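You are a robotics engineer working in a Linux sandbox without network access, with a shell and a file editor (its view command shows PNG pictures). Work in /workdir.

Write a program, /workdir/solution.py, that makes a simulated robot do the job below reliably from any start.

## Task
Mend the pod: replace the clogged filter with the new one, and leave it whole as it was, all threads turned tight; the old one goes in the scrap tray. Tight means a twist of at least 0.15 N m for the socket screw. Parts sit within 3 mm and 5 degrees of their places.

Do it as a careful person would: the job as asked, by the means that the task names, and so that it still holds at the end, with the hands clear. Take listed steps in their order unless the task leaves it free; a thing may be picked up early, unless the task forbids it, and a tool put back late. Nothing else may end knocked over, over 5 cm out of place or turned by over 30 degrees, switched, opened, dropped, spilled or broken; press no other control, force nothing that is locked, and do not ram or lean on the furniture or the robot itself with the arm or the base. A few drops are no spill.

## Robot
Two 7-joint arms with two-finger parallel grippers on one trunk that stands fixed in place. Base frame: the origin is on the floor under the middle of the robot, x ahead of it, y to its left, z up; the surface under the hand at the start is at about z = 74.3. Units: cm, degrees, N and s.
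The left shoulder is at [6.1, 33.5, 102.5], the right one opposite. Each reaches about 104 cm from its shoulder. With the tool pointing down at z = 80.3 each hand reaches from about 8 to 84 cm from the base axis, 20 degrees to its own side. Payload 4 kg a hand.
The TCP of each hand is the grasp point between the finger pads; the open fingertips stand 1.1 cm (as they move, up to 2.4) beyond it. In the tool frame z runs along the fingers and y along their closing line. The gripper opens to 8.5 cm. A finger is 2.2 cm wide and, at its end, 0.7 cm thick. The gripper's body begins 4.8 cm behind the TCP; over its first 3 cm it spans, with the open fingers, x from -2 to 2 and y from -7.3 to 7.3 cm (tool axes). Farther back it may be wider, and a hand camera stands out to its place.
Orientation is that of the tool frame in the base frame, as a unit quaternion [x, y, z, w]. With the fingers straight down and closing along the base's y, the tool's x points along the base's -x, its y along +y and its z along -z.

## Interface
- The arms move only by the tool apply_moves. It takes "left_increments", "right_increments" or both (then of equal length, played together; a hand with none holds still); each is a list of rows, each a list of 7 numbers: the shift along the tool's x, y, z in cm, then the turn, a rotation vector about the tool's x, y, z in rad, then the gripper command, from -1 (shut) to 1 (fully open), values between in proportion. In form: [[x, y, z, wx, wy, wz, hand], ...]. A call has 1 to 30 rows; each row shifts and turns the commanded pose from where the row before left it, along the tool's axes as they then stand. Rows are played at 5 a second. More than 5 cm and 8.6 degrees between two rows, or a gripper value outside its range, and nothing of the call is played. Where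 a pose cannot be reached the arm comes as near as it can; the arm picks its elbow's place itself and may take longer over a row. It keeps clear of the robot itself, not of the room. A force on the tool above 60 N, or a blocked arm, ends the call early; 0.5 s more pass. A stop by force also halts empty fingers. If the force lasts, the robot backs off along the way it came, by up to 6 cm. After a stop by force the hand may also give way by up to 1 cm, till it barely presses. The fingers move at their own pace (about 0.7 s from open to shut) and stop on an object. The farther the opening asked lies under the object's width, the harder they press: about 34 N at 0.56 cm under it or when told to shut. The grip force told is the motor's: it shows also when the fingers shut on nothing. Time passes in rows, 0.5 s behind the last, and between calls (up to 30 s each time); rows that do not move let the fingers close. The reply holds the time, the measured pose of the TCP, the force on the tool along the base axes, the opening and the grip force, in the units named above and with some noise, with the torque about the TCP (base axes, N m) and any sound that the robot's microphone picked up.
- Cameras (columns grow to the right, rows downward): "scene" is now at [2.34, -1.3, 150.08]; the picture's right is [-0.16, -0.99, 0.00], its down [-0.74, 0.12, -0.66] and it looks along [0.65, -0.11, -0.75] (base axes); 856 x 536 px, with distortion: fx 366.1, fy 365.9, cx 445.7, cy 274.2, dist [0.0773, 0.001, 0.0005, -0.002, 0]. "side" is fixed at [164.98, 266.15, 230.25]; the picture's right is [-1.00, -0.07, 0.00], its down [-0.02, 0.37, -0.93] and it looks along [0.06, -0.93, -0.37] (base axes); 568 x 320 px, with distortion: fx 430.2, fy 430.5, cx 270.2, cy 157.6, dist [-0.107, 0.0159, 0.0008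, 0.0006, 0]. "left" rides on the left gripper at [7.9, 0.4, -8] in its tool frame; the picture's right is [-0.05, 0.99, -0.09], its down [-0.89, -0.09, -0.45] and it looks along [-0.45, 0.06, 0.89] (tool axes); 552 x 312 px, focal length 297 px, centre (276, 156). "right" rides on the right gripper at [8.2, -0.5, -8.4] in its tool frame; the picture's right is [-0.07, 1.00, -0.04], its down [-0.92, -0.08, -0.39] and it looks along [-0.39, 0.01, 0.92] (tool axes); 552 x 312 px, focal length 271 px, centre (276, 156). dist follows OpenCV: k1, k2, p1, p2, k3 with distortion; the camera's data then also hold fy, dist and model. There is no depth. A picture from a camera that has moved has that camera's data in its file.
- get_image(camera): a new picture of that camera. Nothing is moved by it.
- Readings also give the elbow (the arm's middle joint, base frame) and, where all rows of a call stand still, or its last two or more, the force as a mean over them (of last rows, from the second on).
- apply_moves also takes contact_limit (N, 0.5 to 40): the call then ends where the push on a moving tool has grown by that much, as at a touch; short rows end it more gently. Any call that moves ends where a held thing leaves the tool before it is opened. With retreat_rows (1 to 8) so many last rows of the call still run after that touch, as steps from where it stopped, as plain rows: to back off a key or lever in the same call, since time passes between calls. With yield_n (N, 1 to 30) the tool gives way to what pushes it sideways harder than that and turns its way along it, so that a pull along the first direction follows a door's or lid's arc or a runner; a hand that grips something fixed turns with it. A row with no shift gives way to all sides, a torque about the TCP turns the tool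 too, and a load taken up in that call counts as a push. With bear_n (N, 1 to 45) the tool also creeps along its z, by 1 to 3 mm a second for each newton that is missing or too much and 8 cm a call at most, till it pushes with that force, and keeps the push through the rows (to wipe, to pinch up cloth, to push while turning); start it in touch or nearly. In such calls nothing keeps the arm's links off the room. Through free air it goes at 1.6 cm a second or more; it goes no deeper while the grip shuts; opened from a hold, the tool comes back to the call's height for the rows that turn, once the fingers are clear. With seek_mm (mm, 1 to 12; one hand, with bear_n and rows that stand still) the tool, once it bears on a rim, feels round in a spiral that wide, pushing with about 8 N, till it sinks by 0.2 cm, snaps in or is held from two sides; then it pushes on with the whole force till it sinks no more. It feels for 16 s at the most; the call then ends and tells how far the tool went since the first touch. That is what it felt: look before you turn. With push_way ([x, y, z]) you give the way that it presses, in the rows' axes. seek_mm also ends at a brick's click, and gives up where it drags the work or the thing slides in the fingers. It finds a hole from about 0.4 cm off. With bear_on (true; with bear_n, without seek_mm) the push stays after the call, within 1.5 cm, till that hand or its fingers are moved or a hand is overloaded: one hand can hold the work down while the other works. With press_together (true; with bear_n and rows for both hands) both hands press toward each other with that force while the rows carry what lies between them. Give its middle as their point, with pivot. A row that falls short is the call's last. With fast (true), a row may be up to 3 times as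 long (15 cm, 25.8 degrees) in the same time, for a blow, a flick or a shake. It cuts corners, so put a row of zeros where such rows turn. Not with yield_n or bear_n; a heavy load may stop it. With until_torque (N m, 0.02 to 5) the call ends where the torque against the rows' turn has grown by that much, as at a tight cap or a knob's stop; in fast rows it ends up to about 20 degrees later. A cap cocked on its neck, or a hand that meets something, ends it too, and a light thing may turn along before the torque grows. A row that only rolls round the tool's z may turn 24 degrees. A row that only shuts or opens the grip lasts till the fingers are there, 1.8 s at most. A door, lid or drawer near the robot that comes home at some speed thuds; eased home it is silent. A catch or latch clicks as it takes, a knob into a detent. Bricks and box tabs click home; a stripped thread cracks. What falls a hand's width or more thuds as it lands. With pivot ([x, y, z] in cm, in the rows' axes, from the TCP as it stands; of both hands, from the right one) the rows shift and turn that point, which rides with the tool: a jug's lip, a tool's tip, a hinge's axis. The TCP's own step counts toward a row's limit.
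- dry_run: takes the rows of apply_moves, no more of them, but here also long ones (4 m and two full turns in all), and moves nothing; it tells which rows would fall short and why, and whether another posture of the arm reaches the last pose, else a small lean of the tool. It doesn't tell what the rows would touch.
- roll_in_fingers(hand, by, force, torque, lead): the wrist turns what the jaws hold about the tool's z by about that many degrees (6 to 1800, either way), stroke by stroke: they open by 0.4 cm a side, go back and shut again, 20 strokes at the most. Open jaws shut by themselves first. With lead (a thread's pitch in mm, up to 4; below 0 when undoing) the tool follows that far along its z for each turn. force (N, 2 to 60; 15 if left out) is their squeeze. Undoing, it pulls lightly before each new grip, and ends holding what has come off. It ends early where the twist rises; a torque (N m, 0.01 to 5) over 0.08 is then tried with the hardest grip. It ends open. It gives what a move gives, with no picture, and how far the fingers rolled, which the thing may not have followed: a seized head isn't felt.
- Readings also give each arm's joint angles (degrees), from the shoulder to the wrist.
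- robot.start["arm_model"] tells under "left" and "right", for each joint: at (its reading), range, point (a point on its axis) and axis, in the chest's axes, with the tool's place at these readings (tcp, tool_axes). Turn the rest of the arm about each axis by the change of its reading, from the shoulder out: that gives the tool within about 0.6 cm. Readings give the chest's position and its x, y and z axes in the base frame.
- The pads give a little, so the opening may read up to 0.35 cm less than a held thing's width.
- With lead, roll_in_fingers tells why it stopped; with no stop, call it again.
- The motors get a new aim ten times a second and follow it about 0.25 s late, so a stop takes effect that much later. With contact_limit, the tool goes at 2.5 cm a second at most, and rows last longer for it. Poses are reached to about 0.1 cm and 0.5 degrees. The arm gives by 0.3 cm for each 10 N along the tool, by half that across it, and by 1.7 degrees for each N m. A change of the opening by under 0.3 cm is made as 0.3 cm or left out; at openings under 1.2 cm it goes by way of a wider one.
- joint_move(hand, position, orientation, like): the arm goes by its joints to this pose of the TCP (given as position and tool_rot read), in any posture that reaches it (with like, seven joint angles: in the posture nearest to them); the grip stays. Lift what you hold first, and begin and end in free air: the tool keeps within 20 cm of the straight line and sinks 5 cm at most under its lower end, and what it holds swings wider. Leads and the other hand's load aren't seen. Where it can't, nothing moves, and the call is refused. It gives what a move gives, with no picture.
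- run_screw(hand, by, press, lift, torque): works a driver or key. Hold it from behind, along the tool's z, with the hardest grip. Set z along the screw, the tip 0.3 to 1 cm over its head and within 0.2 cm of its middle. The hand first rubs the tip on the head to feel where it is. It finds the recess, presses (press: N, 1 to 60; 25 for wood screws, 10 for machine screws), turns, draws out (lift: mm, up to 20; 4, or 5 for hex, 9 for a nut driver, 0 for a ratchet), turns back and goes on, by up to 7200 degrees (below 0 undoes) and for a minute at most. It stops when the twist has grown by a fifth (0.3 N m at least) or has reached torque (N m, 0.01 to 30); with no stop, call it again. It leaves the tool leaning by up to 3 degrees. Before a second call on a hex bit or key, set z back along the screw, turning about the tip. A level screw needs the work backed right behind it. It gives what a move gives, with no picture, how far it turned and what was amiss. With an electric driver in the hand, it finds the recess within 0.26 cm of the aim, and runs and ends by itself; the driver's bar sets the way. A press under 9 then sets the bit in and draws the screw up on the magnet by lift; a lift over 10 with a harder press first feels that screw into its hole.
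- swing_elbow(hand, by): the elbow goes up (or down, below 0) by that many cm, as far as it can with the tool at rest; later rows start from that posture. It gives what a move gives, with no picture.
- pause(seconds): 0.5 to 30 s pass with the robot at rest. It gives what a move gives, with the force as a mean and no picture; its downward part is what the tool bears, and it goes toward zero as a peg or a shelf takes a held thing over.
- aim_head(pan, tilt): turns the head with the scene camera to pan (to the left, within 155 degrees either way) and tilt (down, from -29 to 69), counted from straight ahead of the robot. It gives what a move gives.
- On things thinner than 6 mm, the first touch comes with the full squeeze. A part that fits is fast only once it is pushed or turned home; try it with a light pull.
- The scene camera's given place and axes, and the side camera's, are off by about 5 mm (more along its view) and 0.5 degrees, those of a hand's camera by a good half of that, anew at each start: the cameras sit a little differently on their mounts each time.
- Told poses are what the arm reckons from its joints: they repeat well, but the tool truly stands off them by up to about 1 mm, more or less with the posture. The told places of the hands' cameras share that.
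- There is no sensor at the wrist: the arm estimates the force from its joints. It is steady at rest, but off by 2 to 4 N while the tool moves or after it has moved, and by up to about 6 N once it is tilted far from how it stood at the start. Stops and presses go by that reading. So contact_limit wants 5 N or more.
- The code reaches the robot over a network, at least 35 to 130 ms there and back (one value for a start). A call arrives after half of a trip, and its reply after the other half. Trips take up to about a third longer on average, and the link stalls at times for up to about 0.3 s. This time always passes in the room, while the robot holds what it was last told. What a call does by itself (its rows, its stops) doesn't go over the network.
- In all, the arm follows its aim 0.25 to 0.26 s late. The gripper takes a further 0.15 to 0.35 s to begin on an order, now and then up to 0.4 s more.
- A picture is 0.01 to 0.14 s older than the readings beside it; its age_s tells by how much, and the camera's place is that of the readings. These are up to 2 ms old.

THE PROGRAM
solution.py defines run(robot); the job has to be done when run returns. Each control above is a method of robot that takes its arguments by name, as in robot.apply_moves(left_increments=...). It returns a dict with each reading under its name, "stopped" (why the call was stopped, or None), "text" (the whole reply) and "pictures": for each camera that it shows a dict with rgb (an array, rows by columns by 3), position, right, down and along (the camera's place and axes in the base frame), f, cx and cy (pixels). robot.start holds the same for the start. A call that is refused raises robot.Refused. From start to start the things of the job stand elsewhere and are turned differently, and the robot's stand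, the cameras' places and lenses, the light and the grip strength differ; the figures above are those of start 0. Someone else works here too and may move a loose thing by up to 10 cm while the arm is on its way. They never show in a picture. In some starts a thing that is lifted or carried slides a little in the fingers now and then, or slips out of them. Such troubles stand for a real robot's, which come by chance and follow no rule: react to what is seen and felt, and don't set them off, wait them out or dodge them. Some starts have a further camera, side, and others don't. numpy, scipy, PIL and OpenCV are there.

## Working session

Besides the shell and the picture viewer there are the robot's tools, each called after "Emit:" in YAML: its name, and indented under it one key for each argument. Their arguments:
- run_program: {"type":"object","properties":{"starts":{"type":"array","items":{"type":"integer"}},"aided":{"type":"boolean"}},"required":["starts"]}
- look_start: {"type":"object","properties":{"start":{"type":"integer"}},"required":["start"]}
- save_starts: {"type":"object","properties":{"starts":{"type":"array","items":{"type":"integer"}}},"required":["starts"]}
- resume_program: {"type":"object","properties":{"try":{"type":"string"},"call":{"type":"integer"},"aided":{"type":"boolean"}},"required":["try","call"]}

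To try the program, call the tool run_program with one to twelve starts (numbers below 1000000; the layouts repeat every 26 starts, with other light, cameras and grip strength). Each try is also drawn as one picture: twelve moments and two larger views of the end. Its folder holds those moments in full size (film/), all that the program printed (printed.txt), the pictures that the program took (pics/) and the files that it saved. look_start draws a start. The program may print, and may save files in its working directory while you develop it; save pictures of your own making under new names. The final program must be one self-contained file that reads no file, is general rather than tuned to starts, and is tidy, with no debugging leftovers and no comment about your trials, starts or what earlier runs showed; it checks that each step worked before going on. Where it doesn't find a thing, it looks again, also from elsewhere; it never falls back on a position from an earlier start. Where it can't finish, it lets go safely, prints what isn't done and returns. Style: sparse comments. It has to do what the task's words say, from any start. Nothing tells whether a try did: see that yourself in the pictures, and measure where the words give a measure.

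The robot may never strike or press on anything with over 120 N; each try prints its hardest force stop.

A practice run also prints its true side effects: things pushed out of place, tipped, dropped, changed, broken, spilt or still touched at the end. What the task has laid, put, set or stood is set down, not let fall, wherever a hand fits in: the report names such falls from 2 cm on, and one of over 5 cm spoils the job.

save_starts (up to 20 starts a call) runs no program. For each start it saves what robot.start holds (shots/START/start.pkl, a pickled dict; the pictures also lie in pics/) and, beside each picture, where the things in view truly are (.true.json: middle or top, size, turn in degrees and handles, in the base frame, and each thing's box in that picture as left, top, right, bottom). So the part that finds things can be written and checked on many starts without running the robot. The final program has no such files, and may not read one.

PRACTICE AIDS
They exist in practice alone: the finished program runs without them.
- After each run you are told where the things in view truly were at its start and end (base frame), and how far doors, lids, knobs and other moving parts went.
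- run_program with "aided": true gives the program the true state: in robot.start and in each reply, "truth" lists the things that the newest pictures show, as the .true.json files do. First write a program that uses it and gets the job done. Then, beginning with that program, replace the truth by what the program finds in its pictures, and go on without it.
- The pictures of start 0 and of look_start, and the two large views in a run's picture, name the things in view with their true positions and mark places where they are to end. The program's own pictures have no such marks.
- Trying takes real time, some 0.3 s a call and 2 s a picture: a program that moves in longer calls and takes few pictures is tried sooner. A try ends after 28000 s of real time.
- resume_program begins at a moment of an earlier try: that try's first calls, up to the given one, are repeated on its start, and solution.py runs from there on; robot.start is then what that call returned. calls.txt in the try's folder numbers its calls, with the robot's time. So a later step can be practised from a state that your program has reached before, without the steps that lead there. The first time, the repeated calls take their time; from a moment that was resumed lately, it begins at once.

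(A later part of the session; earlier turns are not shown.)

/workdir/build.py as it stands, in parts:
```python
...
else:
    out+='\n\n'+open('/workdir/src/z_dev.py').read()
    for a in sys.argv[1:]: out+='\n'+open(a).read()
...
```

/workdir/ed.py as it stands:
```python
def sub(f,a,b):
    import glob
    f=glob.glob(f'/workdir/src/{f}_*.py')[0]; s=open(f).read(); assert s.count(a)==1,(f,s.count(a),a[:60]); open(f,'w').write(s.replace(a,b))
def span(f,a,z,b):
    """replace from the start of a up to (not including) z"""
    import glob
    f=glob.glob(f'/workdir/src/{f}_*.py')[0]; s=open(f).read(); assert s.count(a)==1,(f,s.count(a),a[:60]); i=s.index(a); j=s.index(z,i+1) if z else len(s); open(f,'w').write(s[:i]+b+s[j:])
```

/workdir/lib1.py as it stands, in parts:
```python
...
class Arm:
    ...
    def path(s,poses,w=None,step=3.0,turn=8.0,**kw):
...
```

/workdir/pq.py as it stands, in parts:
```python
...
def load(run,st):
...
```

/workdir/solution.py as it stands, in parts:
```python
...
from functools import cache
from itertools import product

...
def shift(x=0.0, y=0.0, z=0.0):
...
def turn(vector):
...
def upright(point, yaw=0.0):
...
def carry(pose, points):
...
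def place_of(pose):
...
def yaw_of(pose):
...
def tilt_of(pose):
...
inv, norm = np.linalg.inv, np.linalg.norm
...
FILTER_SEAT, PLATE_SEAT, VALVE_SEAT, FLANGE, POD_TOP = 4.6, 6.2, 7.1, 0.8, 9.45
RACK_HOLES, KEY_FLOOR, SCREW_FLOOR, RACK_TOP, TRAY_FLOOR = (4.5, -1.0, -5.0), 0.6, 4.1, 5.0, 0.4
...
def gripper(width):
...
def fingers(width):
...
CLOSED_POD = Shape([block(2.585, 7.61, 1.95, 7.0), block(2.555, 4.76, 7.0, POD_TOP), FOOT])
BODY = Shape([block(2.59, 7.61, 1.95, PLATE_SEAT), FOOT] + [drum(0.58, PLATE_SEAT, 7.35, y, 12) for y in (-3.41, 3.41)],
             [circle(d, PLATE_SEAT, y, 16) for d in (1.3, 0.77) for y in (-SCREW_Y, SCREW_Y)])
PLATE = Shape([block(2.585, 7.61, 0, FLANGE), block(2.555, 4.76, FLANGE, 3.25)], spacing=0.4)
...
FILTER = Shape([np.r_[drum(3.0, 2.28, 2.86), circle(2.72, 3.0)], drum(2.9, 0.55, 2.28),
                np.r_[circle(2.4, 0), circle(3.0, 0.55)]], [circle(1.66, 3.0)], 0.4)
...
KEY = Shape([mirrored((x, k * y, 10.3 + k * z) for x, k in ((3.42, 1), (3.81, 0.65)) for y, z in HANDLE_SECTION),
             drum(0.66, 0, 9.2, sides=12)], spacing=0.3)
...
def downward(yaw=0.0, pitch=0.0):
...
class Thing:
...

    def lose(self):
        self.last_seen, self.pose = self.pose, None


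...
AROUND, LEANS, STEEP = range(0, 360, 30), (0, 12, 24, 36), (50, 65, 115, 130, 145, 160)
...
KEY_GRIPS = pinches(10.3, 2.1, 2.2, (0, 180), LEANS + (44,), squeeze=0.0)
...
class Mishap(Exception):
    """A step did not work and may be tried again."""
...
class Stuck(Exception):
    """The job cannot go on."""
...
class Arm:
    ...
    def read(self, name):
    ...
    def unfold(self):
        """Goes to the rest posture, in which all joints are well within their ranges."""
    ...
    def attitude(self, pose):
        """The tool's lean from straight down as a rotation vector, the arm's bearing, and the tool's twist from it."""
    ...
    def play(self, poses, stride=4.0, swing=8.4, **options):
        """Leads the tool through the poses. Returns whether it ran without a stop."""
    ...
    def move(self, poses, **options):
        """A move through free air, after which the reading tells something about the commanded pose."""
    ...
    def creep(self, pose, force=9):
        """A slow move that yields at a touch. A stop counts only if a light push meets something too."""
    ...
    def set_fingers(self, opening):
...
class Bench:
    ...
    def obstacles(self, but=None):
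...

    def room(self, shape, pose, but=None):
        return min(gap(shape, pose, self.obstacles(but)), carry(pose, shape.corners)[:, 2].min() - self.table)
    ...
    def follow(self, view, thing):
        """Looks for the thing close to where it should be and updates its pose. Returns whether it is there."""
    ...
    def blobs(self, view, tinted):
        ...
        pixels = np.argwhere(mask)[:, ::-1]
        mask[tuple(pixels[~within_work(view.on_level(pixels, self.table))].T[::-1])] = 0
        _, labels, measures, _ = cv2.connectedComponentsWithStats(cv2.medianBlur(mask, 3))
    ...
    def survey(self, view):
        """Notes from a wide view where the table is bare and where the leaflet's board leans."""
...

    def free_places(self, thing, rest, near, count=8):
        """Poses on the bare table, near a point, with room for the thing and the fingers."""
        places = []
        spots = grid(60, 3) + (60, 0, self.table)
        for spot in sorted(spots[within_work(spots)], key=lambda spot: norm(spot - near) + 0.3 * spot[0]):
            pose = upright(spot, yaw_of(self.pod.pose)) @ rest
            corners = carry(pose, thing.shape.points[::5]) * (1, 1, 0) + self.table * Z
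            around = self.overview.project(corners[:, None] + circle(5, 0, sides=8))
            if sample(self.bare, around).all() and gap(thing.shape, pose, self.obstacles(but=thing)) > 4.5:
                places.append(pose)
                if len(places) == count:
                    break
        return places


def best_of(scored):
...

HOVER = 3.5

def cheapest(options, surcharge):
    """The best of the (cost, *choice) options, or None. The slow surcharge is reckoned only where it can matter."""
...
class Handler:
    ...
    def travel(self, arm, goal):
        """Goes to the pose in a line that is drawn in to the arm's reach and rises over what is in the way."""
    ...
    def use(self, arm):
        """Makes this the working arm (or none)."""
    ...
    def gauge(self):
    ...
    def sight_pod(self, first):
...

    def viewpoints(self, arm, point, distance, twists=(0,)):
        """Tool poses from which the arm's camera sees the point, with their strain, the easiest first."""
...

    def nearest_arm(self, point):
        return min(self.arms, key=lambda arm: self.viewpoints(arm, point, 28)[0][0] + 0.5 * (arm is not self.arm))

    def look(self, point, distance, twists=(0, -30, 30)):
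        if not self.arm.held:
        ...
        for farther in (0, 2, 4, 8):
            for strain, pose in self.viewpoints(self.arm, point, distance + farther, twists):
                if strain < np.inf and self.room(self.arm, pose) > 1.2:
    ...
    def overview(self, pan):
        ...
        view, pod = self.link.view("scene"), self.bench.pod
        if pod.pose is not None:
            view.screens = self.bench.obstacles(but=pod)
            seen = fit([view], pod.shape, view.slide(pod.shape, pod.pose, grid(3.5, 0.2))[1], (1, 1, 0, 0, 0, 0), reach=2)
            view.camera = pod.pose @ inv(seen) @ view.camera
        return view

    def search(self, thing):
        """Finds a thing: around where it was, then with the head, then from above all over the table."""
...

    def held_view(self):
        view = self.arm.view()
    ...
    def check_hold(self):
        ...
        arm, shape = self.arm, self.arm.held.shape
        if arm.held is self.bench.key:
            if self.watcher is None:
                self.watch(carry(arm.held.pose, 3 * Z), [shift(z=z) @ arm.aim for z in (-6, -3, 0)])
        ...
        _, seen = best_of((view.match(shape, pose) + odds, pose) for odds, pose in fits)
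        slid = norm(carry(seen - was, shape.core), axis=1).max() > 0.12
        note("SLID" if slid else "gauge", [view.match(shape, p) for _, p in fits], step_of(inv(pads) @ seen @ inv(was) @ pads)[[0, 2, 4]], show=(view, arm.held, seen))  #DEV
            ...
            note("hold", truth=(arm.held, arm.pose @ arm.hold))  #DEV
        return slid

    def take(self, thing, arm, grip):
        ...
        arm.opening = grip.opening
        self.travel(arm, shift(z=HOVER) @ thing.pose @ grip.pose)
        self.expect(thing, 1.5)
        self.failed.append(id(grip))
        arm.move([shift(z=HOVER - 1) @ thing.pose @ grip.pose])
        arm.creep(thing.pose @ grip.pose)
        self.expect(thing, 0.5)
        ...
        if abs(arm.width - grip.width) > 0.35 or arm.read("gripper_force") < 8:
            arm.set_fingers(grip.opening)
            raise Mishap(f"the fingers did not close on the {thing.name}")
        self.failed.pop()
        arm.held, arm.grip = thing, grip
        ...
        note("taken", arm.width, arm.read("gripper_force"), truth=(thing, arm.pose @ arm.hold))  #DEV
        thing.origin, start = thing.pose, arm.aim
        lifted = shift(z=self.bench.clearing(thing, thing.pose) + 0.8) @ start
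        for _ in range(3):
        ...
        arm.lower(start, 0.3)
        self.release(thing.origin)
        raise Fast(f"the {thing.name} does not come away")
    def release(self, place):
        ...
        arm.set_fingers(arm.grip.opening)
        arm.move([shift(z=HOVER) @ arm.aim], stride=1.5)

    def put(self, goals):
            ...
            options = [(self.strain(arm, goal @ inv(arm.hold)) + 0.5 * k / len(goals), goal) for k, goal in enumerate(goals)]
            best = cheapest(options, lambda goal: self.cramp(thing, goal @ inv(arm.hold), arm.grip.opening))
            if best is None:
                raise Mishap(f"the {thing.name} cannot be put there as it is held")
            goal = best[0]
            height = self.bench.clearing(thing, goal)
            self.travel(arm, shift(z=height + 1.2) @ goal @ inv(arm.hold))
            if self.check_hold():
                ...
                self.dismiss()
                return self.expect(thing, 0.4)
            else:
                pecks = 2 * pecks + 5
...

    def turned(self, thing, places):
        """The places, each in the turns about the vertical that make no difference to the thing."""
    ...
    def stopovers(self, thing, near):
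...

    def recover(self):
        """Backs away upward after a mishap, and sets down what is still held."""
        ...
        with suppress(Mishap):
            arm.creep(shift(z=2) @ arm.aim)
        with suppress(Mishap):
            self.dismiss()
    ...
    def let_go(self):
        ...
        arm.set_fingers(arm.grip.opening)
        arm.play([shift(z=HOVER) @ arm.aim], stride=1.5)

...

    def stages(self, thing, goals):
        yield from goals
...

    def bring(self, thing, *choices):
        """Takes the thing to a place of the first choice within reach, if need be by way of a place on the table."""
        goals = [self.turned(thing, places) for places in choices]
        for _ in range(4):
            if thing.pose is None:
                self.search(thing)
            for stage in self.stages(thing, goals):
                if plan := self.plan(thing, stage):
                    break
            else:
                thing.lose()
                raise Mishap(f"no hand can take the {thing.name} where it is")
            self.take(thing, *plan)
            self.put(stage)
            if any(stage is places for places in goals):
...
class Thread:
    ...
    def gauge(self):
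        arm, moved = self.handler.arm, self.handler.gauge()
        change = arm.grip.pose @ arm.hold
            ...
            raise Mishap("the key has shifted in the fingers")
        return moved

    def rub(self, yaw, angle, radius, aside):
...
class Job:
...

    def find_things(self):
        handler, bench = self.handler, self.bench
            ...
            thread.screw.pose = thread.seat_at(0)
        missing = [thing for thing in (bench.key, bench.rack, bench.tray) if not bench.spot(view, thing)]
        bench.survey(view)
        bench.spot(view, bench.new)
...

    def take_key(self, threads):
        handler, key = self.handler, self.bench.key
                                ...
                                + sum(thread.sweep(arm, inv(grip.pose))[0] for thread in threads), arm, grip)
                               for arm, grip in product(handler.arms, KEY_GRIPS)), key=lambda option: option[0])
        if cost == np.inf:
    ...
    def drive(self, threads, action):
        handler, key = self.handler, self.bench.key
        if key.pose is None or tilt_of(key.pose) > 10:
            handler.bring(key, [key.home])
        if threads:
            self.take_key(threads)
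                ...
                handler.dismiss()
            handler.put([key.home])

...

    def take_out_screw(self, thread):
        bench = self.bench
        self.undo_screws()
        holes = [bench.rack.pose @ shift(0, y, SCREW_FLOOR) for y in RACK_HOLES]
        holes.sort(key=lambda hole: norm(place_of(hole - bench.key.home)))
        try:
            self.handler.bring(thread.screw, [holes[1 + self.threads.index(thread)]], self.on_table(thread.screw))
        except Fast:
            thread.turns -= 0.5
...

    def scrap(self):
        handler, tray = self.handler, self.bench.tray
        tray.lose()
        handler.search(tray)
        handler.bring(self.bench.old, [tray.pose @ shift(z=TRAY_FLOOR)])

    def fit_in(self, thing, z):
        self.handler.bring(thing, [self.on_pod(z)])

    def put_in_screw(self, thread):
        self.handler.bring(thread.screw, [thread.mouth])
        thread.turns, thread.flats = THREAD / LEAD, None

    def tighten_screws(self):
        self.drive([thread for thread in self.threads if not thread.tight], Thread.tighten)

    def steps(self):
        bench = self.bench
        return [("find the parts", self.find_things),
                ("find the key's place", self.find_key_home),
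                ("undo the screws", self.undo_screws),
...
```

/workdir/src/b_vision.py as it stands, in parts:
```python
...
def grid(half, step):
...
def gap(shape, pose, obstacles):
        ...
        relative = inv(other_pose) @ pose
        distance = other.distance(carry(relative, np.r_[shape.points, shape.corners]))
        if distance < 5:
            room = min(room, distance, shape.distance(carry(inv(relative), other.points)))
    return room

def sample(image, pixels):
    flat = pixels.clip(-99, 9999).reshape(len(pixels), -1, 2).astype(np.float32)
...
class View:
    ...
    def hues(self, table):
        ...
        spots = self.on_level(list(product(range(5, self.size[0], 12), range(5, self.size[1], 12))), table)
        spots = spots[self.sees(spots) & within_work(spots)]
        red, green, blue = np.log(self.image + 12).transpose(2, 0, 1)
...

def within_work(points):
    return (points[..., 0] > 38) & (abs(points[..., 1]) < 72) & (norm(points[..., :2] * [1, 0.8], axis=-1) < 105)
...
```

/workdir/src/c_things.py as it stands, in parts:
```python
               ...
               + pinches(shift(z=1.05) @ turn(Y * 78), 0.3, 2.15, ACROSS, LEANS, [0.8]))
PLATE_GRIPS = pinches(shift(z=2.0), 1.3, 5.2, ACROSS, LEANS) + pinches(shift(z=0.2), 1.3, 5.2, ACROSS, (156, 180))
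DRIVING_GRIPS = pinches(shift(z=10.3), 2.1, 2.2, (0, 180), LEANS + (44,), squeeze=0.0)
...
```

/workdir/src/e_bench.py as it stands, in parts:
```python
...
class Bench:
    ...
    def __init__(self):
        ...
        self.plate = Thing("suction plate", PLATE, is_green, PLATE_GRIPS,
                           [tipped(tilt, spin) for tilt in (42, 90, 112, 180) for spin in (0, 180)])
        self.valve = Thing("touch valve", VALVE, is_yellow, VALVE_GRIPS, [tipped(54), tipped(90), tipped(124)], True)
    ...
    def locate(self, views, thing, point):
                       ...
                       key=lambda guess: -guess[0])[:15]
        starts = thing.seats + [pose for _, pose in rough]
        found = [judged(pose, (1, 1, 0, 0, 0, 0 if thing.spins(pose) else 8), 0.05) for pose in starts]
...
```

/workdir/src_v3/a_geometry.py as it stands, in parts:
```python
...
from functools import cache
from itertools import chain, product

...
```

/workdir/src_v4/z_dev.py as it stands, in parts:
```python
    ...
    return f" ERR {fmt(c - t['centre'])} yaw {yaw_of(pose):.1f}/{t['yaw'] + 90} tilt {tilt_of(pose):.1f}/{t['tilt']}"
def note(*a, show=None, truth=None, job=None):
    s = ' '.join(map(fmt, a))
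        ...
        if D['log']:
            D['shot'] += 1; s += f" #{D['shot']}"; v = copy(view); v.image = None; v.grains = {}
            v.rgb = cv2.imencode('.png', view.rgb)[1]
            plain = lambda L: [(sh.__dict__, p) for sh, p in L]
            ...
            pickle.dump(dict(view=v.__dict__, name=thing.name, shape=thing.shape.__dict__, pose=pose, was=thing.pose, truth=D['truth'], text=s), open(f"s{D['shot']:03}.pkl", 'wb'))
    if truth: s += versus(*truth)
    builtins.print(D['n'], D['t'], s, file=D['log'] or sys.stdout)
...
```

View /workdir/pics/a.png

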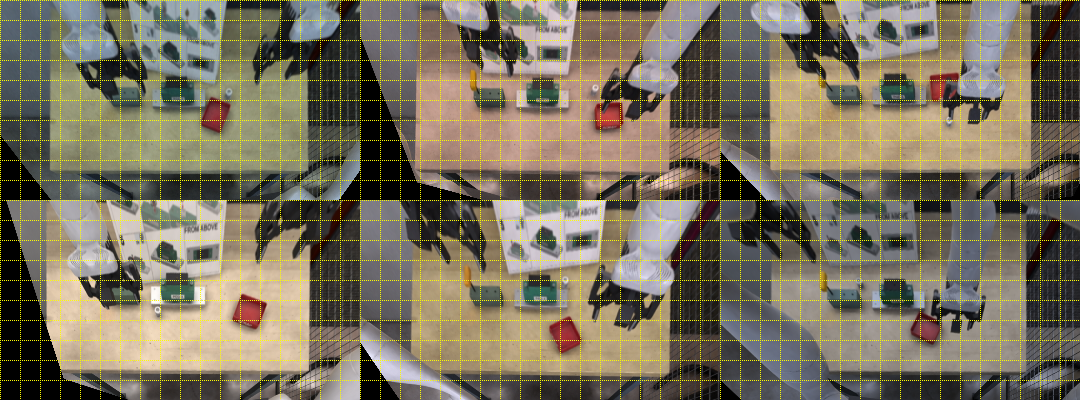

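```bash
cd /workdir && python3 - <<'EOF'
from ed import *
sub('e', "    def room(self, shape, pose, but=None):", '''    def covers(self, points):
        """Whether the points lie in the work area around the pod."""
        if self.pod.pose is None:
            return within_reach(points)
        return within_reach(points) & (abs(carry(inv(self.pod.pose), points)[..., :2]) < (33, 52)).all(-1)

    def room(self, shape, pose, but=None):''')
sub('e', "~within_work(view", "~self.covers(view")
sub('e', "spots[within_work(spots)]", "spots[self.covers(spots)]")
sub('b', "& within_work(spots)", "& within_reach(spots)")
sub('b', "def within_work", "def within_reach")

span('f', "    def viewpoints(", "    def nearest_arm", '''    def viewpoints(self, arm, point, distance, twists=(0,), sway=None):
        """Tool poses from which the camera sees the point, the easiest first; with sway, from that angle off plumb."""
        bearing = np.degrees(np.arctan2(*(point - arm.shoulder)[1::-1]))
        frame = shift(*point) @ turn(X * (sway or 0)) @ turn(Z * bearing)
        options = []
        for lean, twist in product(range(0, 66, 5), twists):
            pose = frame @ turn(Y * -lean) @ downward(twist) @ shift(*-carry(arm.camera, (0, -2.5, distance)))
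            options.append((arm.strain(pose) + (sway is not None) * ((lean - 22) / 6) ** 2, pose))
        return sorted(options, key=lambda option: option[0])

''')
sub('f', "def look(self, point, distance, twists=(0, -30, 30)):", "def look(self, point, distance, twists=(0, -30, 30), sway=None):")
sub('f', "distance + farther, twists):", "distance + farther, twists, sway):")
span('f', "    def search(self, thing):", "    def held_view", '''    def sightings(self, thing):
        """Points at which wide views seem to show the thing: near where it was, from the head, all over the table."""
        bench = self.bench

        def from_above(point):
            with suppress(Mishap):
                self.use(self.nearest_arm(point))
                if bench.spot(self.look(point, 34), thing):
                    return [place_of(thing.pose)]
            return []

        near = place_of(bench.pod.pose if thing.last_seen is None else thing.last_seen) * (1, 1, 0) + bench.table * Z
        yield from from_above(near)
        if bench.spot(self.overview(0.7 * near[1]), thing):
            thing.lose()
            yield from from_above(place_of(thing.last_seen))
        points = carry(bench.pod.pose, list(product((-18, 2, 14), (-36, -12, 12, 36), [0])))
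        for point in sorted(points, key=lambda point: norm(point - near)):
            yield from from_above(point)

    def inspect(self, thing, point):
        """Looks for the thing from close by and from three sides. Returns whether it is near the point."""
        thing.lose()
        point = np.r_[point[:2], self.bench.table + 3]
        self.use(self.nearest_arm(point))
        views = [self.look(point, 20 + thing.shape.size / 2, sway=sway) for sway in (-22, 0, 22)]
        return self.bench.locate(views, thing, point)

    def search(self, thing):
        """Finds a thing: where it was, where wide views show it on the table, or on the pod or the rack."""
        bench = self.bench
        last = [] if thing.last_seen is None else [carry(thing.last_seen, thing.shape.middle)]
        raised = carry(bench.pod.pose, [(0, y, 0) for y in (-8, 8, 26)])
        if thing.grips:
            found = any(self.inspect(thing, point) for point in chain(last, self.sightings(thing), raised))
        else:
            found = next(self.sightings(thing), None) is not None
        if not found:
            raise Stuck(f"the {thing.name} is nowhere to be seen")

    def expect(self, thing, slack):
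        """Checks with the hand's camera that the thing is where it should be."""
        was = thing.pose
        if not self.bench.follow(self.arm.view(), thing) or distance(thing.shape, was, thing.pose) > slack:
            thing.lose()
            raise Mishap(f"the {thing.name} is not where it should be")

    def strain(self, arm, pose):
        return (arm.strain(pose) + arm.strain(shift(z=2.5) @ pose) + arm.strain(pose @ BACK)) / 3

    def cramp(self, thing, pose, grip, slack=0.0):
        """How little room the fingers have at this pose, open and shut, and above it; infinite where they have none."""
        least = 0.45
        for width, z, margin in ((grip.width, 0, 0.08), (grip.opening + 0.3, 0, 0.1), (grip.opening, 0.4, 0.2),
                                 (grip.width, 1.2, 0.2), (grip.width, 2.2, 0.2)):
            room = self.bench.room(gripper(width), shift(z=z) @ pose, thing)
            if room < margin - slack:
                return np.inf
            least = min(least, room) if z else least
        return 12 * (0.45 - least)

    def plan(self, thing, stages):
        """The first of the stages (lists of goals) to which the thing can be taken, with the easiest arm and grip."""
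        takes = []
        for arm, grip in product(self.arms, thing.grips):
            cost = self.strain(arm, thing.pose @ grip.pose) + 0.6 * (arm is not self.arm) + 2 * self.failed.count(id(grip))
            if cost < np.inf and (cost := cost + self.cramp(thing, thing.pose @ grip.pose, grip)) < np.inf:
                takes.append((cost, arm, grip))
        for goals in stages:
            options = [(cost + self.strain(arm, goal @ grip.pose) + 0.5 * k / len(goals), arm, grip, goal)
                       for cost, arm, grip in takes for k, goal in enumerate(goals)]
            if best := cheapest(options, lambda _, grip, goal: self.cramp(thing, goal @ grip.pose, grip)):
                arm, grip, goal = best; note("plan", thing.name, arm.side, *[np.r_[norm(a[0]), a[2]] for a in (arm.attitude(thing.pose @ grip.pose), arm.attitude(goal @ grip.pose))], place_of(goal), tilt_of(thing.pose), tilt_of(goal), grip.width)  #DEV
                return *best[:2], goals
        thing.lose()
        raise Mishap(f"no hand can take the {thing.name} where it is")

''')
sub('f', "HOVER = 3.5", "BACK = shift(z=-3.5)  # from a grip to where the fingers are clear of the thing")
sub('a', "from itertools import product", "from itertools import chain, product")
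sub('b', "def sample(image", '''def distance(shape, first, second):
    return norm(carry(first - second, shape.core), axis=1).max()


def sample(image''')
sub('b', '''        distance = other.distance(carry(relative, np.r_[shape.points, shape.corners]))
        if distance < 5:
            room = min(room, distance, shape.distance(carry(inv(relative), other.points)))''','''        apart = other.distance(carry(relative, np.r_[shape.points, shape.corners]))
        if apart < 5:
            room = min(room, apart, shape.distance(carry(inv(relative), np.r_[other.points, other.corners])))''')
s=open('src/b_vision.py').read().replace("def distance(shape, first","def moved(shape, first"); open('src/b_vision.py','w').write(s)
sub('f', "or distance(thing.shape", "or moved(thing.shape")
sub('f', "slid = norm(carry(seen - was, shape.core), axis=1).max() > 0.12", "slid = moved(shape, was, seen) > 0.12")
sub('f', "        if arm.held is self.bench.key:\n", "        if arm.held is self.bench.key and tilt_of(arm.held.pose) < 45:\n")
sub('f', '''        self.travel(arm, shift(z=HOVER) @ thing.pose @ grip.pose)
        self.expect(thing, 1.5)
        self.failed.append(id(grip))
        arm.move([shift(z=HOVER - 1) @ thing.pose @ grip.pose])
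''', '''        self.travel(arm, thing.pose @ grip.pose @ BACK)
        self.expect(thing, 1.5)
        self.failed.append(id(grip))
        arm.move([thing.pose @ grip.pose @ BACK @ shift(z=0.8)])
''')
sub('f', '''            arm.set_fingers(grip.opening)
            raise Mishap(f"the fingers did not''', '''            arm.set_fingers(grip.opening)
            thing.lose()
            raise Mishap(f"the fingers did not''')
sub('f', "        thing.origin, start = thing.pose, arm.aim\n", "        thing.seats, start = [thing.pose], arm.aim\n")
sub('f', "self.release(thing.origin)", "self.release(thing.seats[0])")
sub('f', "arm.move([shift(z=HOVER) @ arm.aim], stride=1.5)", "arm.move([arm.aim @ BACK], stride=1.5)")
sub('f', "arm.play([shift(z=HOVER) @ arm.aim], stride=1.5)", "arm.play([arm.aim @ BACK], stride=1.5)")
sub('f', "goal @ inv(arm.hold), arm.grip.opening))", "goal @ inv(arm.hold), arm.grip, 0.15))")
sub('f', '''            goal = best[0]
''', '''            goal = best[0]
            thing.seats[1:] = [goal]
''')
sub('f', "                return self.expect(thing, 0.4)\n", "                return self.expect(thing, 0.4) if tilt_of(goal) < 10 else thing.lose()\n")
span('f', "    def turned(self", "    def recover", '''    def stopovers(self, thing, *points):
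        """Lists of places near the points to leave the thing for a while, the most upright ones first."""
        if thing.berth is not None:
            yield thing.turned([thing.berth])
            yield [thing.berth @ turn(Z * yaw) for yaw in AROUND]
        for rest in thing.rests[thing is self.bench.key:]:
            yield thing.turned(place for point in points for place in self.bench.free_places(thing, rest, point, 6))

''')
sub('c', "    def lose(self):", '''    def turned(self, places):
        return [place @ turn(Z * spin) for place in places for spin in (AROUND if self.is_round else [0])]

    def lose(self):''')
sub('f', "            arm.creep(shift(z=2) @ arm.aim)\n", "            arm.creep(shift(z=2) @ arm.aim if arm.held else arm.aim @ BACK)\n")
span('f', "    def stages(self", None, '''    def bring(self, thing, *choices):
        """Takes the thing to a place of the first choice within reach, if need be by way of stopovers."""
        goals = [thing.turned(places) for places in choices]
        for _ in range(6):
            if thing.pose is None:
                self.search(thing)
            between = np.array([52, np.clip(thing.pose[1, 3], -8, 8), self.bench.table])
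            arm, grip, stage = self.plan(thing, chain(goals, self.stopovers(thing, between, place_of(thing.pose))))
            self.take(thing, arm, grip)
            self.put(stage)
            if any(stage is places for places in goals):
                return
        raise Mishap(f"the {thing.name} cannot be brought to its place")
''')
span('e', "    def free_places(self", None, '''    def free_places(self, thing, rest, near, count=8):
        """Poses on the bare table, near a point, with room for the thing and the fingers."""
        places = []
        spots = grid(60, 3) + (60, 0, self.table)
        yaws = [0] if tilt_of(rest) < 1 else [0, -40, 40]
        for spot, yaw in product(sorted(spots[self.covers(spots)], key=lambda spot: norm(spot - near) + 0.3 * spot[0]), yaws):
            pose = upright(spot, yaw_of(self.pod.pose) + yaw) @ rest
            corners = carry(pose, thing.shape.points[::5]) * (1, 1, 0) + self.table * Z
            around = self.overview.project(corners[:, None] + circle(5, 0, sides=8))
            if sample(self.bare, around).all() and gap(thing.shape, pose, self.obstacles(but=thing)) > 4.5:
                places.append(pose)
                if len(places) == count:
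                    break
        return places
''')

# ---- job
span('g', "    def find_things(self):", "    def take_key", '''    def find_pod(self):
        handler, bench = self.handler, self.bench
        for arm in handler.arms:
            arm.unfold()
        bench.pod.lose()
        if not any(bench.spot(handler.overview(pan), bench.pod) for pan in (8, -20, 35)):
            raise Stuck("the pod is nowhere to be seen")
        nearest = handler.nearest_arm(place_of(bench.pod.pose))
        for arm in sorted(handler.arms, key=lambda arm: arm is not nearest):
            handler.use(arm)
            handler.sight_pod(arm is nearest)
        bench.pod.shape = BODY
        for thing, z in ((bench.old, FILTER_SEAT), (bench.valve, VALVE_SEAT), (bench.plate, PLATE_SEAT)):
            thing.pose = self.on_pod(z)
        for thread in self.threads:
            thread.screw.pose = thread.seat_at(0)

    def find_things(self):
        handler, bench = self.handler, self.bench
        view = handler.overview(0.7 * bench.pod.pose[1, 3])
        missing = [thing for thing in (bench.key, bench.rack, bench.tray) if not bench.spot(view, thing)]
        bench.survey(view)
        bench.spot(view, bench.new)
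        bench.new.lose()
        for thing in (bench.rack, bench.tray, bench.new):
            if thing.pose is None:
                handler.search(thing)

    def find_berths(self):
        """Measures the rack, the key's hole in it and the spare holes, in which the screws can wait."""
        handler, rack, key = self.handler, self.bench.rack, self.bench.key
        if rack.pose is None:
            handler.search(rack)
        handler.use(handler.nearest_arm(place_of(rack.pose)))
        for distance, slack in ((26, 3), (19, 0.5)):
            handler.look(carry(rack.pose, RACK_TOP * Z), distance)
            handler.expect(rack, slack)
            holes = [rack.pose @ shift(0, y, KEY_FLOOR) for y in RACK_HOLES]
            if key.pose is None:
                key.seats = [hole @ turn(Z * yaw) for hole in holes for yaw in range(-90, 90, 15)]
                handler.inspect(key, place_of(rack.pose)) or handler.search(key)
            holes.sort(key=lambda hole: norm(place_of(hole - key.pose)))
            key.pose = upright(place_of(holes[0]), yaw_of(key.pose))
        handler.expect(key, 1)
        key.berth = upright(place_of(holes[0]), yaw_of(key.pose))
        for screw, hole in zip(self.bench.screws, holes[1:]):
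            screw.berth = hole @ shift(z=SCREW_FLOOR - KEY_FLOOR)

''')
sub('g', '''        missing = [thing for thing in (bench.key, bench.rack, bench.tray) if not bench.spot(view, thing)]
''', '''        for thing in (bench.key, bench.rack, bench.tray):
            bench.spot(view, thing)
''')
sub('g', "product(handler.arms, KEY_GRIPS)", "product(handler.arms, DRIVING_GRIPS)")
sub('g', '''        if key.pose is None or tilt_of(key.pose) > 10:
            handler.bring(key, [key.home])
''', '''        if key.pose is None:
            handler.search(key)
        if moved(KEY, key.pose, key.berth) > 1:
            handler.bring(key, [key.berth])
''')
sub('g', "handler.put([key.home])", "handler.put([key.berth])")
span('g', "    def take_out_screw(self", "        except Fast", '''    def take_out_screw(self, thread):
        self.undo_screws()
        try:
            self.handler.bring(thread.screw, [thread.screw.berth], self.on_table(thread.screw))
''')
span('g', "    def scrap(self):", "    def fit_in", '''    def scrap(self):
        """Looks whether the clogged filter is in the tray, and puts it there if not."""
        handler, tray, old = self.handler, self.bench.tray, self.bench.old
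        for _ in range(3):
            tray.lose()
            handler.search(tray)
            if old.pose is None:
                handler.search(old)
            if (abs(carry(inv(tray.pose) @ old.pose, FILTER.middle)) < tray.shape.corners.max(0) - (1, 1, 0)).all():
                handler.look(place_of(old.pose), 24)
                return handler.expect(old, 1)
            handler.bring(old, [tray.pose @ shift(z=TRAY_FLOOR)])
        raise Mishap("the clogged filter is not in the tray")

''')
sub('g', '''        return [("find the parts", self.find_things),
                ("find the key's place", self.find_key_home),''', '''        return [("find the pod", self.find_pod),
                ("find the tray and the new filter", self.find_things),
                ("find the key", self.find_berths),''')
sub('g', '''        arm, moved = self.handler.arm, self.handler.gauge()''', '''        arm, slid = self.handler.arm, self.handler.gauge()''')
sub('g', "        return moved\n", "        return slid\n")
sub('f', '''        if pod.pose is not None:
            view.screens = self.bench.obstacles(but=pod)
            seen = fit([view], pod.shape, view.slide(pod.shape, pod.pose, grid(3.5, 0.2))[1], (1, 1, 0, 0, 0, 0), reach=2)
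''', '''        if pod.pose is not None:
            plate = self.bench.plate.pose
            closed = plate is not None and moved(PLATE, plate, pod.pose @ shift(z=PLATE_SEAT)) < 0.5
            shape = CLOSED_POD if closed else BODY
            seen = fit([view], shape, view.slide(shape, pod.pose, grid(3.5, 0.2))[1], (1, 1, 0, 0, 0, 0), reach=2)
''')
sub('e', "starts = thing.seats + [pose", "starts = thing.seats + [thing.last_seen] * (thing.last_seen is not None) + [pose")

# ---- dev logging of multi-view searches
s=open('src/z_dev.py').read()
s=s.replace("def note(*a, show=None, truth=None, job=None):", '''def packed(view):
    v = copy(view); v.image = None; v.grains = {}; v.rgb = cv2.imencode('.png', view.rgb)[1]
    plain = lambda L: [(sh.__dict__, p) for sh, p in L]
    v.screens, v.hands = plain(view.screens), plain(view.hands)
    return v.__dict__
def note(*a, show=None, truth=None, job=None, views=(), bench=None, point=None):''')
i=s.index("; v = copy(view); v.image = None; v.grains = {}\n            v.rgb"); j=s.index("    if truth: s +=")
s=s[:i]+'''
            more = dict(views=[packed(v) for v in views], point=point, table=bench.table, index=bench.things.index(thing), things=[(t.shape and t.shape.__dict__, t.pose, t.last_seen, t.seats, t.berth) for t in bench.things]) if bench else {}
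            pickle.dump(dict(view=packed(view), name=thing.name, shape=thing.shape.__dict__, pose=pose, was=thing.pose, truth=D['truth'], text=s, **more), open(f"s{D['shot']:03}.pkl", 'wb'))
'''+s[j:]
open('src/z_dev.py','w').write(s)
EOF
python3 build.py && python3 -m pyflakes solution.py 2>/dev/null | head; cat t_find.py | head -40
```

```text
1737 lines
import dev
from dev import RUNS,load,tru,podpose,calib,toolpose,draw,sheet,time
import solution as S
from solution import *
out=[]; S.note=lambda *a,**k: out.append(fmt(a[2]) if a[0] in('spot','follow') else fmt(a[1:]))
def hv(s,n,cal=True):
    Dd=load(RUNS[s],n); P=Dd['pic']; side=min(('left','right'),key=lambda k:norm(np.array(Dd['last'][k+'_position'])-P['position']))
    v=View(P); v.hands=[(fingers(8.5),toolpose(Dd['last'],side))]
    if cal: v.camera=v.camera@calib(s,side)
    return v
ims=[]
for s,d in RUNS.items():
    t0=time.time(); b=Bench(); v=View(load(d,'scene')['pic']); P=podpose(s); out.clear()
    b.spot(v,b.pod); out.append(fmt(step_of(inv(P)@b.pod.pose)[[0,1,5]])); b.pod.pose=P; b.table=P[2,3]
    seen = fit([v], CLOSED_POD, v.slide(CLOSED_POD, P, grid(3.5, 0.2))[1], (1, 1, 0, 0, 0, 0), reach=2); v.camera=P@inv(seen)@v.camera
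    TT={b.key:tru(s,'tee handle hex key')['centre'],b.rack:carry(P,[-.5,26,0]),b.tray:tru(s,'scrap tray')['centre'],b.new:tru(s,'new filter')['centre']}
    for t,c in TT.items():
        if t is b.new: b.survey(v)
        out.append('|'+t.name[:4]); ok=b.spot(v,t)
        if t is b.tray: out.pop(); out.append(fmt(np.sort(np.ptp(t.shape.corners,axis=0)[:2])-np.sort(tru(s,'scrap tray')['size'][:2])))
        out.append(fmt((place_of(t.pose)-c)[:2]) if ok else 'MISS')
    L=tru(s,'vacuum pod leaflet'); LP=upright([*L['centre'][:2],b.table],L['yaw']+90)@shift(-L['size'][1]/2)
    out.append('|leaf '+(fmt(carry(inv(LP)@b.leaflet.pose,b.leaflet.shape.corners[:2])[:,:2]-np.outer([-1,1],[0,L['size'][0]/2])) if b.leaflet.pose is not None else 'none %.0f'%LP[0,3]))
    builtins.print(s,*out,round(time.time()-t0,1)); out.clear()
    b.plate.pose=b.free_places(b.plate,np.eye(4),place_of(P))[0]; b.valve.pose=b.free_places(b.valve,np.eye(4),place_of(P))[0]
    v.screens=[]; ims.append(draw(v,b.obstacles(),1.1,(410,300),str(s))); b.plate.pose=b.valve.pose=None
    for t,n in((b.rack,'rack0'),(b.key,'rack0'),(b.tray,'tray0'),(b.new,'fil0')):
        w=hv(s,n); out.append('|'+t.name[:4])
        if t.pose is not None and t is not b.key: b.follow(w,t); out.append(fmt((place_of(t.pose)-TT[t])[:2]))
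        ok=b.spot(w,t)
        if t is b.tray: out.pop(); b.follow(w,t)
        out.append(fmt((place_of(t.pose)-TT[t])[:2]) if ok else 'MISS')
    builtins.print('    ',*out,round(time.time()-t0,1))
sheet(ims,4)
```

```bash
cd /workdir && cat > t3.py <<'EOF'
import sys,pickle,time; sys.path.insert(0,'src')
from f_handling import *
import f_handling as F
np.set_printoptions(precision=2,suppress=True)
class R: start=pickle.load(open('shots/1/start.pkl','rb'))
L={}
def nt(*a,**k):
    fr=sys._getframe(1).f_locals; L['goal']=fr['goal']; L['grip']=fr['grip']
    print(f"{a[2][0]}{a[3][0]:.0f}>{a[4][0]:.0f}:t{a[7]:.0f}",end=' ')
F.note=nt
PODS=((69.9,-2.7,-10),(70.6,-9.2,-8),(71.5,-12,-12),(72,3,0),(71,13.7,10),(68,16.4,14.7),(72,10,15),(71.2,26.5,14),(64,23,9),(72,30,15),(72,28,-10))
def make(x,y,yaw):
    h=Handler(R); b=h.bench; b.pod.pose=P=upright((x,y,74.3),yaw); b.pod.shape=BODY; b.plate.pose=P@shift(z=6.2); b.rack.pose=P@shift(-.5,26); b.key.berth=b.key.pose=b.rack.pose@shift(0,4.5,.6)
    b.overview=View(R.start['pictures']['scene']); b.bare=np.ones((2000,2000),np.uint8)
    b.leaflet.pose=P@shift(13); b.leaflet.shape=Shape([np.array([(x, y, z) for x, z in ((0, 0), (19, 0), (17, 28)) for y in (-20,20)])])
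    for s,hy in zip(b.screws,(-1,-5)): s.berth=b.rack.pose@shift(0,hy,SCREW_FLOOR)
    return h,b,P
if __name__=='__main__':
  if sys.argv[1]=='nom':
    for pod in PODS:
        h,b,P=make(*pod); print(pod,end=': '); t0=time.time()
        def go(t,places):
            was=t.pose
            try: h.plan(t,[t.turned(places)]); print(f"c{h.cramp(t,was@L['grip'].pose,L['grip']):.1f}",end=' | '); t.pose=L['goal']
            except Mishap: print('NONE',end=' | '); t.pose=places[0]
        for s,side in zip(b.screws,(1,-1)): s.pose=P@shift(0,side*6.32,6.2)
        b.valve.pose=P@shift(z=VALVE_SEAT); b.old.pose=P@shift(z=FILTER_SEAT)
        for s in b.screws: go(s,[s.berth])
        for t in (b.plate,b.valve,b.old): go(t,b.free_places(t,np.eye(4),place_of(P)))
        b.plate.pose=P@shift(z=6.2)
        for s,side in zip(b.screws,(1,-1)): go(s,[P@shift(0,side*6.32,6.2)])
        print(round(time.time()-t0))
  else:
    rng=np.random.default_rng(int(sys.argv[3]) if sys.argv[3:] else 0)
    for k in range(int(sys.argv[2])):
        pod=PODS[rng.integers(9)]; h,b,P=make(*pod); name=sys.argv[1]; t0=time.time()
        t=b.screws[0] if name=='screw' else getattr(b,name)
        if name in('valve','new'): b.plate.pose=P@shift(-13)
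        if name=='valve': b.new.pose=P@shift(z=FILTER_SEAT)
        goal=dict(screw=P@shift(0,6.32,6.2),key=b.key.berth,plate=P@shift(z=6.2),valve=P@shift(z=VALVE_SEAT),new=P@shift(z=FILTER_SEAT))[name]
        rests=[r for r in t.rests[1:] if round(tilt_of(r)) not in(42,112,125)]
        while 1:
            xy=rng.uniform((-14,-18),(8,36)); yaw=rng.uniform(-180,180); rest=rests[0 if rng.random()<.4 else rng.integers(len(rests))]; pose=P@upright((*xy,0),yaw)@rest
            if gap(t.shape,pose,b.obstacles(t))>0.5: break
        t.pose=pose; print(pod,xy.round(),round(yaw),'t',round(tilt_of(pose)),'gap %.1f'%gap(t.shape,pose,b.obstacles(t)),end=': '); goals=t.turned([goal])
        for _ in range(6):
            between = np.array([52, np.clip(t.pose[1, 3], -8, 8), b.table])
            try: arm,grip,stage=h.plan(t,chain([goals],h.stopovers(t,between,place_of(t.pose))))
            except Mishap: print('NONE',end=' '); break
            t.last_seen=L['goal']; t.found_at(L['goal'])
            tl=round(tilt_of(t.pose))
            if tl in (42,112,125): t.found_at(upright((*place_of(t.pose)[:2],b.table),yaw_of(P))@next(r for r in t.rests if round(tilt_of(r))=={42:0,112:90,125:78}[tl]))
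            if stage is goals: break
        else: print('LOOP',end=' ')
        print(round(time.time()-t0))
EOF
export OMP_NUM_THREADS=1; (timeout 550 python3 t3.py nom > /tmp/o1 2>&1 &) ; timeout 500 sh -c 'for n in key plate; do python3 t3.py $n 12; done'; sleep 20; cat /tmp/o1
```

```text
(71.2, 26.5, 14) [  4. -18.] 129 t 86 gap 2.8: l30>30:t86 l30>56:t0 0
(64, 23, 9) [-11.  21.] 9 t 86 gap 5.0: l0>0:t86 r15>71:t0 l0>0:t0 0
(64, 23, 9) [-5. 30.] -98 t 86 gap 1.4: l30>56:t0 0
(69.9, -2.7, -10) [ 4. 25.] -94 t 86 gap 0.8: l13>13:t86 l45>41:t0 0
(69.9, -2.7, -10) [ -7. -10.] -18 t 86 gap 2.0: l45>41:t0 l12>12:t0 0
(71.5, -12, -12) [-13.   4.] -109 t 86 gap 1.5: r4>4:t86 r30>56:t0 0
(68, 16.4, 14.7) [ -6. -12.] 46 t 86 gap 1.3: l30>56:t0 0
(72, 3, 0) [  7. -12.] 82 t 86 gap 1.6: r30>56:t0 l0>0:t0 0
(72, 10, 15) [-14.  23.] 5 t 86 gap 5.0: r30>56:t0 l0>0:t0 0
(69.9, -2.7, -10) [ -9. -11.] -76 t 86 gap 3.3: l45>41:t0 l12>12:t0 0
(71, 13.7, 10) [-0. 34.] -47 t 86 gap 0.6: l45>41:t0 0
(71.5, -12, -12) [-13.  26.] -30 t 86 gap 5.0: l45>41:t0 l12>12:t0 l12>12:t0 l12>12:t0 l12>12:t0 l12>12:t0 LOOP 0
(71.2, 26.5, 14) [ -8. -16.] -174 t 180 gap 1.5: l0>0:t180 l0>0:t180 l0>0:t180 l0>0:t180 l0>0:t180 l0>0:t180 LOOP 1
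(68, 16.4, 14.7) [  4. -18.] 129 t 90 gap 2.0: r24>24:t90 l24>52:t42 l0>0:t0 0
(72, 10, 15) [-10.  29.] 15 t 90 gap 5.0: l0>48:t42 l12>12:t0 0
(72, 10, 15) [-11.  21.] 9 t 90 gap 5.0: l0>48:t42 l12>12:t0 0
(72, 3, 0) [ 5. 35.] 165 t 90 gap 0.8: l12>49:t42 l12>12:t0 0
(72, 3, 0) [-13.  21.] -174 t 180 gap 5.0: l0>0:t180 l0>0:t180 l0>0:t180 l0>0:t180 l0>0:t180 l0>0:t180 LOOP 1
(70.6, -9.2, -8) [-11.  -2.] 31 t 180 gap 0.8: r0>0:t180 r0>0:t180 r0>0:t180 r0>0:t180 r0>0:t180 r0>0:t180 LOOP 1
(71.2, 26.5, 14) [ -6. -14.] 55 t 90 gap 1.3: l0>48:t42 l0>0:t0 0
(69.9, -2.7, -10) [-6.  5.] -4 t 90 gap 0.9: r0>48:t42 r12>12:t0 0
(72, 10, 15) [-11.  18.] 77 t 90 gap 2.2: l0>48:t42 l12>12:t0 0
(64, 23, 9) [ -1. -18.] 98 t 180 gap 1.1: l0>0:t180 l0>0:t180 l0>0:t180 l0>0:t180 l0>0:t180 l0>0:t180 LOOP 1
(68, 16.4, 14.7) [-13.  21.] -148 t 90 gap 3.8: l0>48:t42 l0>0:t0 0
```

```bash
cd /workdir && cat /tmp/o1; python3 - <<'EOF'
from ed import *
sub('e', "for tilt in (42, 90, 112, 180)", "for tilt in (42, 90)")
sub('c', " + pinches(shift(z=0.2), 1.3, 5.2, ACROSS, (156, 180))", "")
sub('g', '''            handler.bring(key, [key.berth])
''', '''            handler.bring(key, [key.berth], [key.berth @ turn(Z * 180)])
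            key.pose = key.berth
''')
EOF
sed -i 's/time.time()/time.process_time()/g' t3.py; export OMP_NUM_THREADS=1; (timeout 550 python3 -u t3.py screw 20 > /tmp/o2 2>&1 &) ; timeout 500 sh -c 'for n in valve new; do python3 t3.py $n 12; done'; sleep 10; cat /tmp/o2
```

```text
(71.2, 26.5, 14) [ -8. -16.] -174 t 90 gap 2.3: l0>36:t54 l54>0:t0 1
(68, 16.4, 14.7) [  4. -18.] 129 t 54 gap 3.1: l22>22:t54 l54>0:t0 1
(72, 10, 15) [-10.  29.] 15 t 54 gap 5.0: l30>24:t0 l12>12:t0 1
(72, 10, 15) [ -5. -16.] -135 t 90 gap 1.4: r0>36:t54 r18>36:t0 l12>12:t0 2
(68, 16.4, 14.7) [ 6. 32.] -51 t 54 gap 1.8: NONE 0
(71.5, -12, -12) [-9. 29.] -159 t 54 gap 3.4: l22>22:t54 r54>0:t0 1
(68, 16.4, 14.7) [-7. 18.] -108 t 54 gap 2.8: l22>22:t54 r30>24:t0 l0>0:t0 2
(72, 3, 0) [-12.  16.] 154 t 90 gap 4.9: l14>22:t54 l66>12:t0 1
(64, 23, 9) [-11.  21.] 154 t 124 gap 5.0: l20>50:t54 l54>0:t0 1
(71.2, 26.5, 14) [ 5. 35.] 165 t 54 gap 2.1: NONE 0
(69.9, -2.7, -10) [ 7. 30.] 116 t 54 gap 3.5: NONE 0
(71.5, -12, -12) [  6. -16.] 84 t 90 gap 2.6: r14>22:t54 r54>0:t0 1
(71.2, 26.5, 14) [ -8. -16.] -174 t 180 gap 2.1: l60>30:t90 l45>45:t0 l0>0:t0 2
(68, 16.4, 14.7) [  4. -18.] 129 t 90 gap 3.7: r24>6:t90 l45>45:t0 l0>0:t0 1
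(72, 10, 15) [-10.  29.] 15 t 90 gap 5.0: r45>45:t0 l12>12:t0 1
(72, 10, 15) [ -5. -16.] -135 t 180 gap 1.2: r45>45:t90 l45>45:t0 l12>12:t0 1
(68, 16.4, 14.7) [ 6. 32.] -51 t 90 gap 0.7: l12>12:t90 l45>45:t0 l0>0:t0 1
(71.5, -12, -12) [-9. 29.] -159 t 90 gap 2.4: l36>6:t90 l45>45:t0 r0>0:t0 1
(68, 16.4, 14.7) [-7. 18.] -108 t 90 gap 1.5: l0>0:t90 l0>0:t90 r45>45:t0 l0>0:t0 2
(72, 3, 0) [-12.  16.] 154 t 90 gap 4.2: l15>75:t0 l12>12:t0 1
(64, 23, 9) [-11.  21.] 154 t 180 gap 5.0: l45>45:t90 r45>45:t0 l0>0:t0 2
(71.2, 26.5, 14) [ 5. 35.] 165 t 90 gap 2.5: NONE 0
(69.9, -2.7, -10) [ 7. 30.] 116 t 90 gap 3.5: NONE 0
(71.5, -12, -12) [  6. -16.] 84 t 90 gap 2.6: r45>45:t0 r0>0:t0 1
(71.2, 26.5, 14) [ -8. -16.] -174 t 180 gap 3.3: l24>31:t125 l0>78:t0 l0>0:t0 2
(68, 16.4, 14.7) [  4. -18.] 129 t 78 gap 3.4: r24>6:t78 l0>78:t0 l0>0:t0 1
(72, 10, 15) [-10.  29.] 15 t 78 gap 5.0: r36>42:t0 l0>0:t0 2
(72, 10, 15) [ -5. -16.] -135 t 180 gap 2.9: r24>31:t125 l0>78:t0 l0>0:t0 2
(68, 16.4, 14.7) [ 6. 32.] -51 t 78 gap 1.8: l12>12:t78 l0>0:t78 l0>0:t78 l0>0:t78 l0>0:t78 l0>0:t78 LOOP 2
(71.5, -12, -12) [-9. 29.] -159 t 78 gap 2.7: l36>7:t78 l0>78:t0 r24>24:t0 1
(68, 16.4, 14.7) [-7. 18.] -108 t 78 gap 2.7: l0>0:t78 l0>0:t78 r36>42:t0 l0>0:t0 4
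(72, 3, 0) [-12.  16.] 154 t 78 gap 5.0: l0>78:t0 l0>0:t0 1
(64, 23, 9) [-11.  21.] 154 t 180 gap 5.0: l24>31:t125 l0>78:t0 l0>0:t0 2
(71.2, 26.5, 14) [ 5. 35.] 165 t 78 gap 2.3: NONE 0
(69.9, -2.7, -10) [ 7. 30.] 116 t 78 gap 5.0: NONE 0
(71.5, -12, -12) [ 4. 32.] -84 t 180 gap 1.0: NONE 0
(72, 3, 0) [  6. -16.] 84 t 180 gap 2.2: r24>31:t125 l0>78:t0 l0>0:t0 2
(69.9, -2.7, -10) [  2. -17.] 93 t 180 gap 3.5: r24>31:t125 r0>78:t0 l12>12:t0 2
(64, 23, 9) [-13.  27.] -156 t 78 gap 5.0: l24>6:t78 l0>78:t0 l0>0:t0 2
(71.5, -12, -12) [ 7. 12.] -87 t 78 gap 2.3: l24>6:t78 r0>78:t0 r24>24:t0 1
(72, 3, 0) [ 6. -6.] -135 t 78 gap 1.0: NONE 0
(71.2, 26.5, 14) [-5. 26.] 46 t 180 gap 1.2: l36>19:t125 l0>78:t0 l0>0:t0 1
(68, 16.4, 14.7) [-12.  17.] -81 t 180 gap 5.0: l24>31:t125 l0>78:t0 l0>0:t0 3
(64, 23, 9) [-11.  29.] -159 t 78 gap 5.0: l36>7:t78 l0>78:t0 l0>0:t0 1
```

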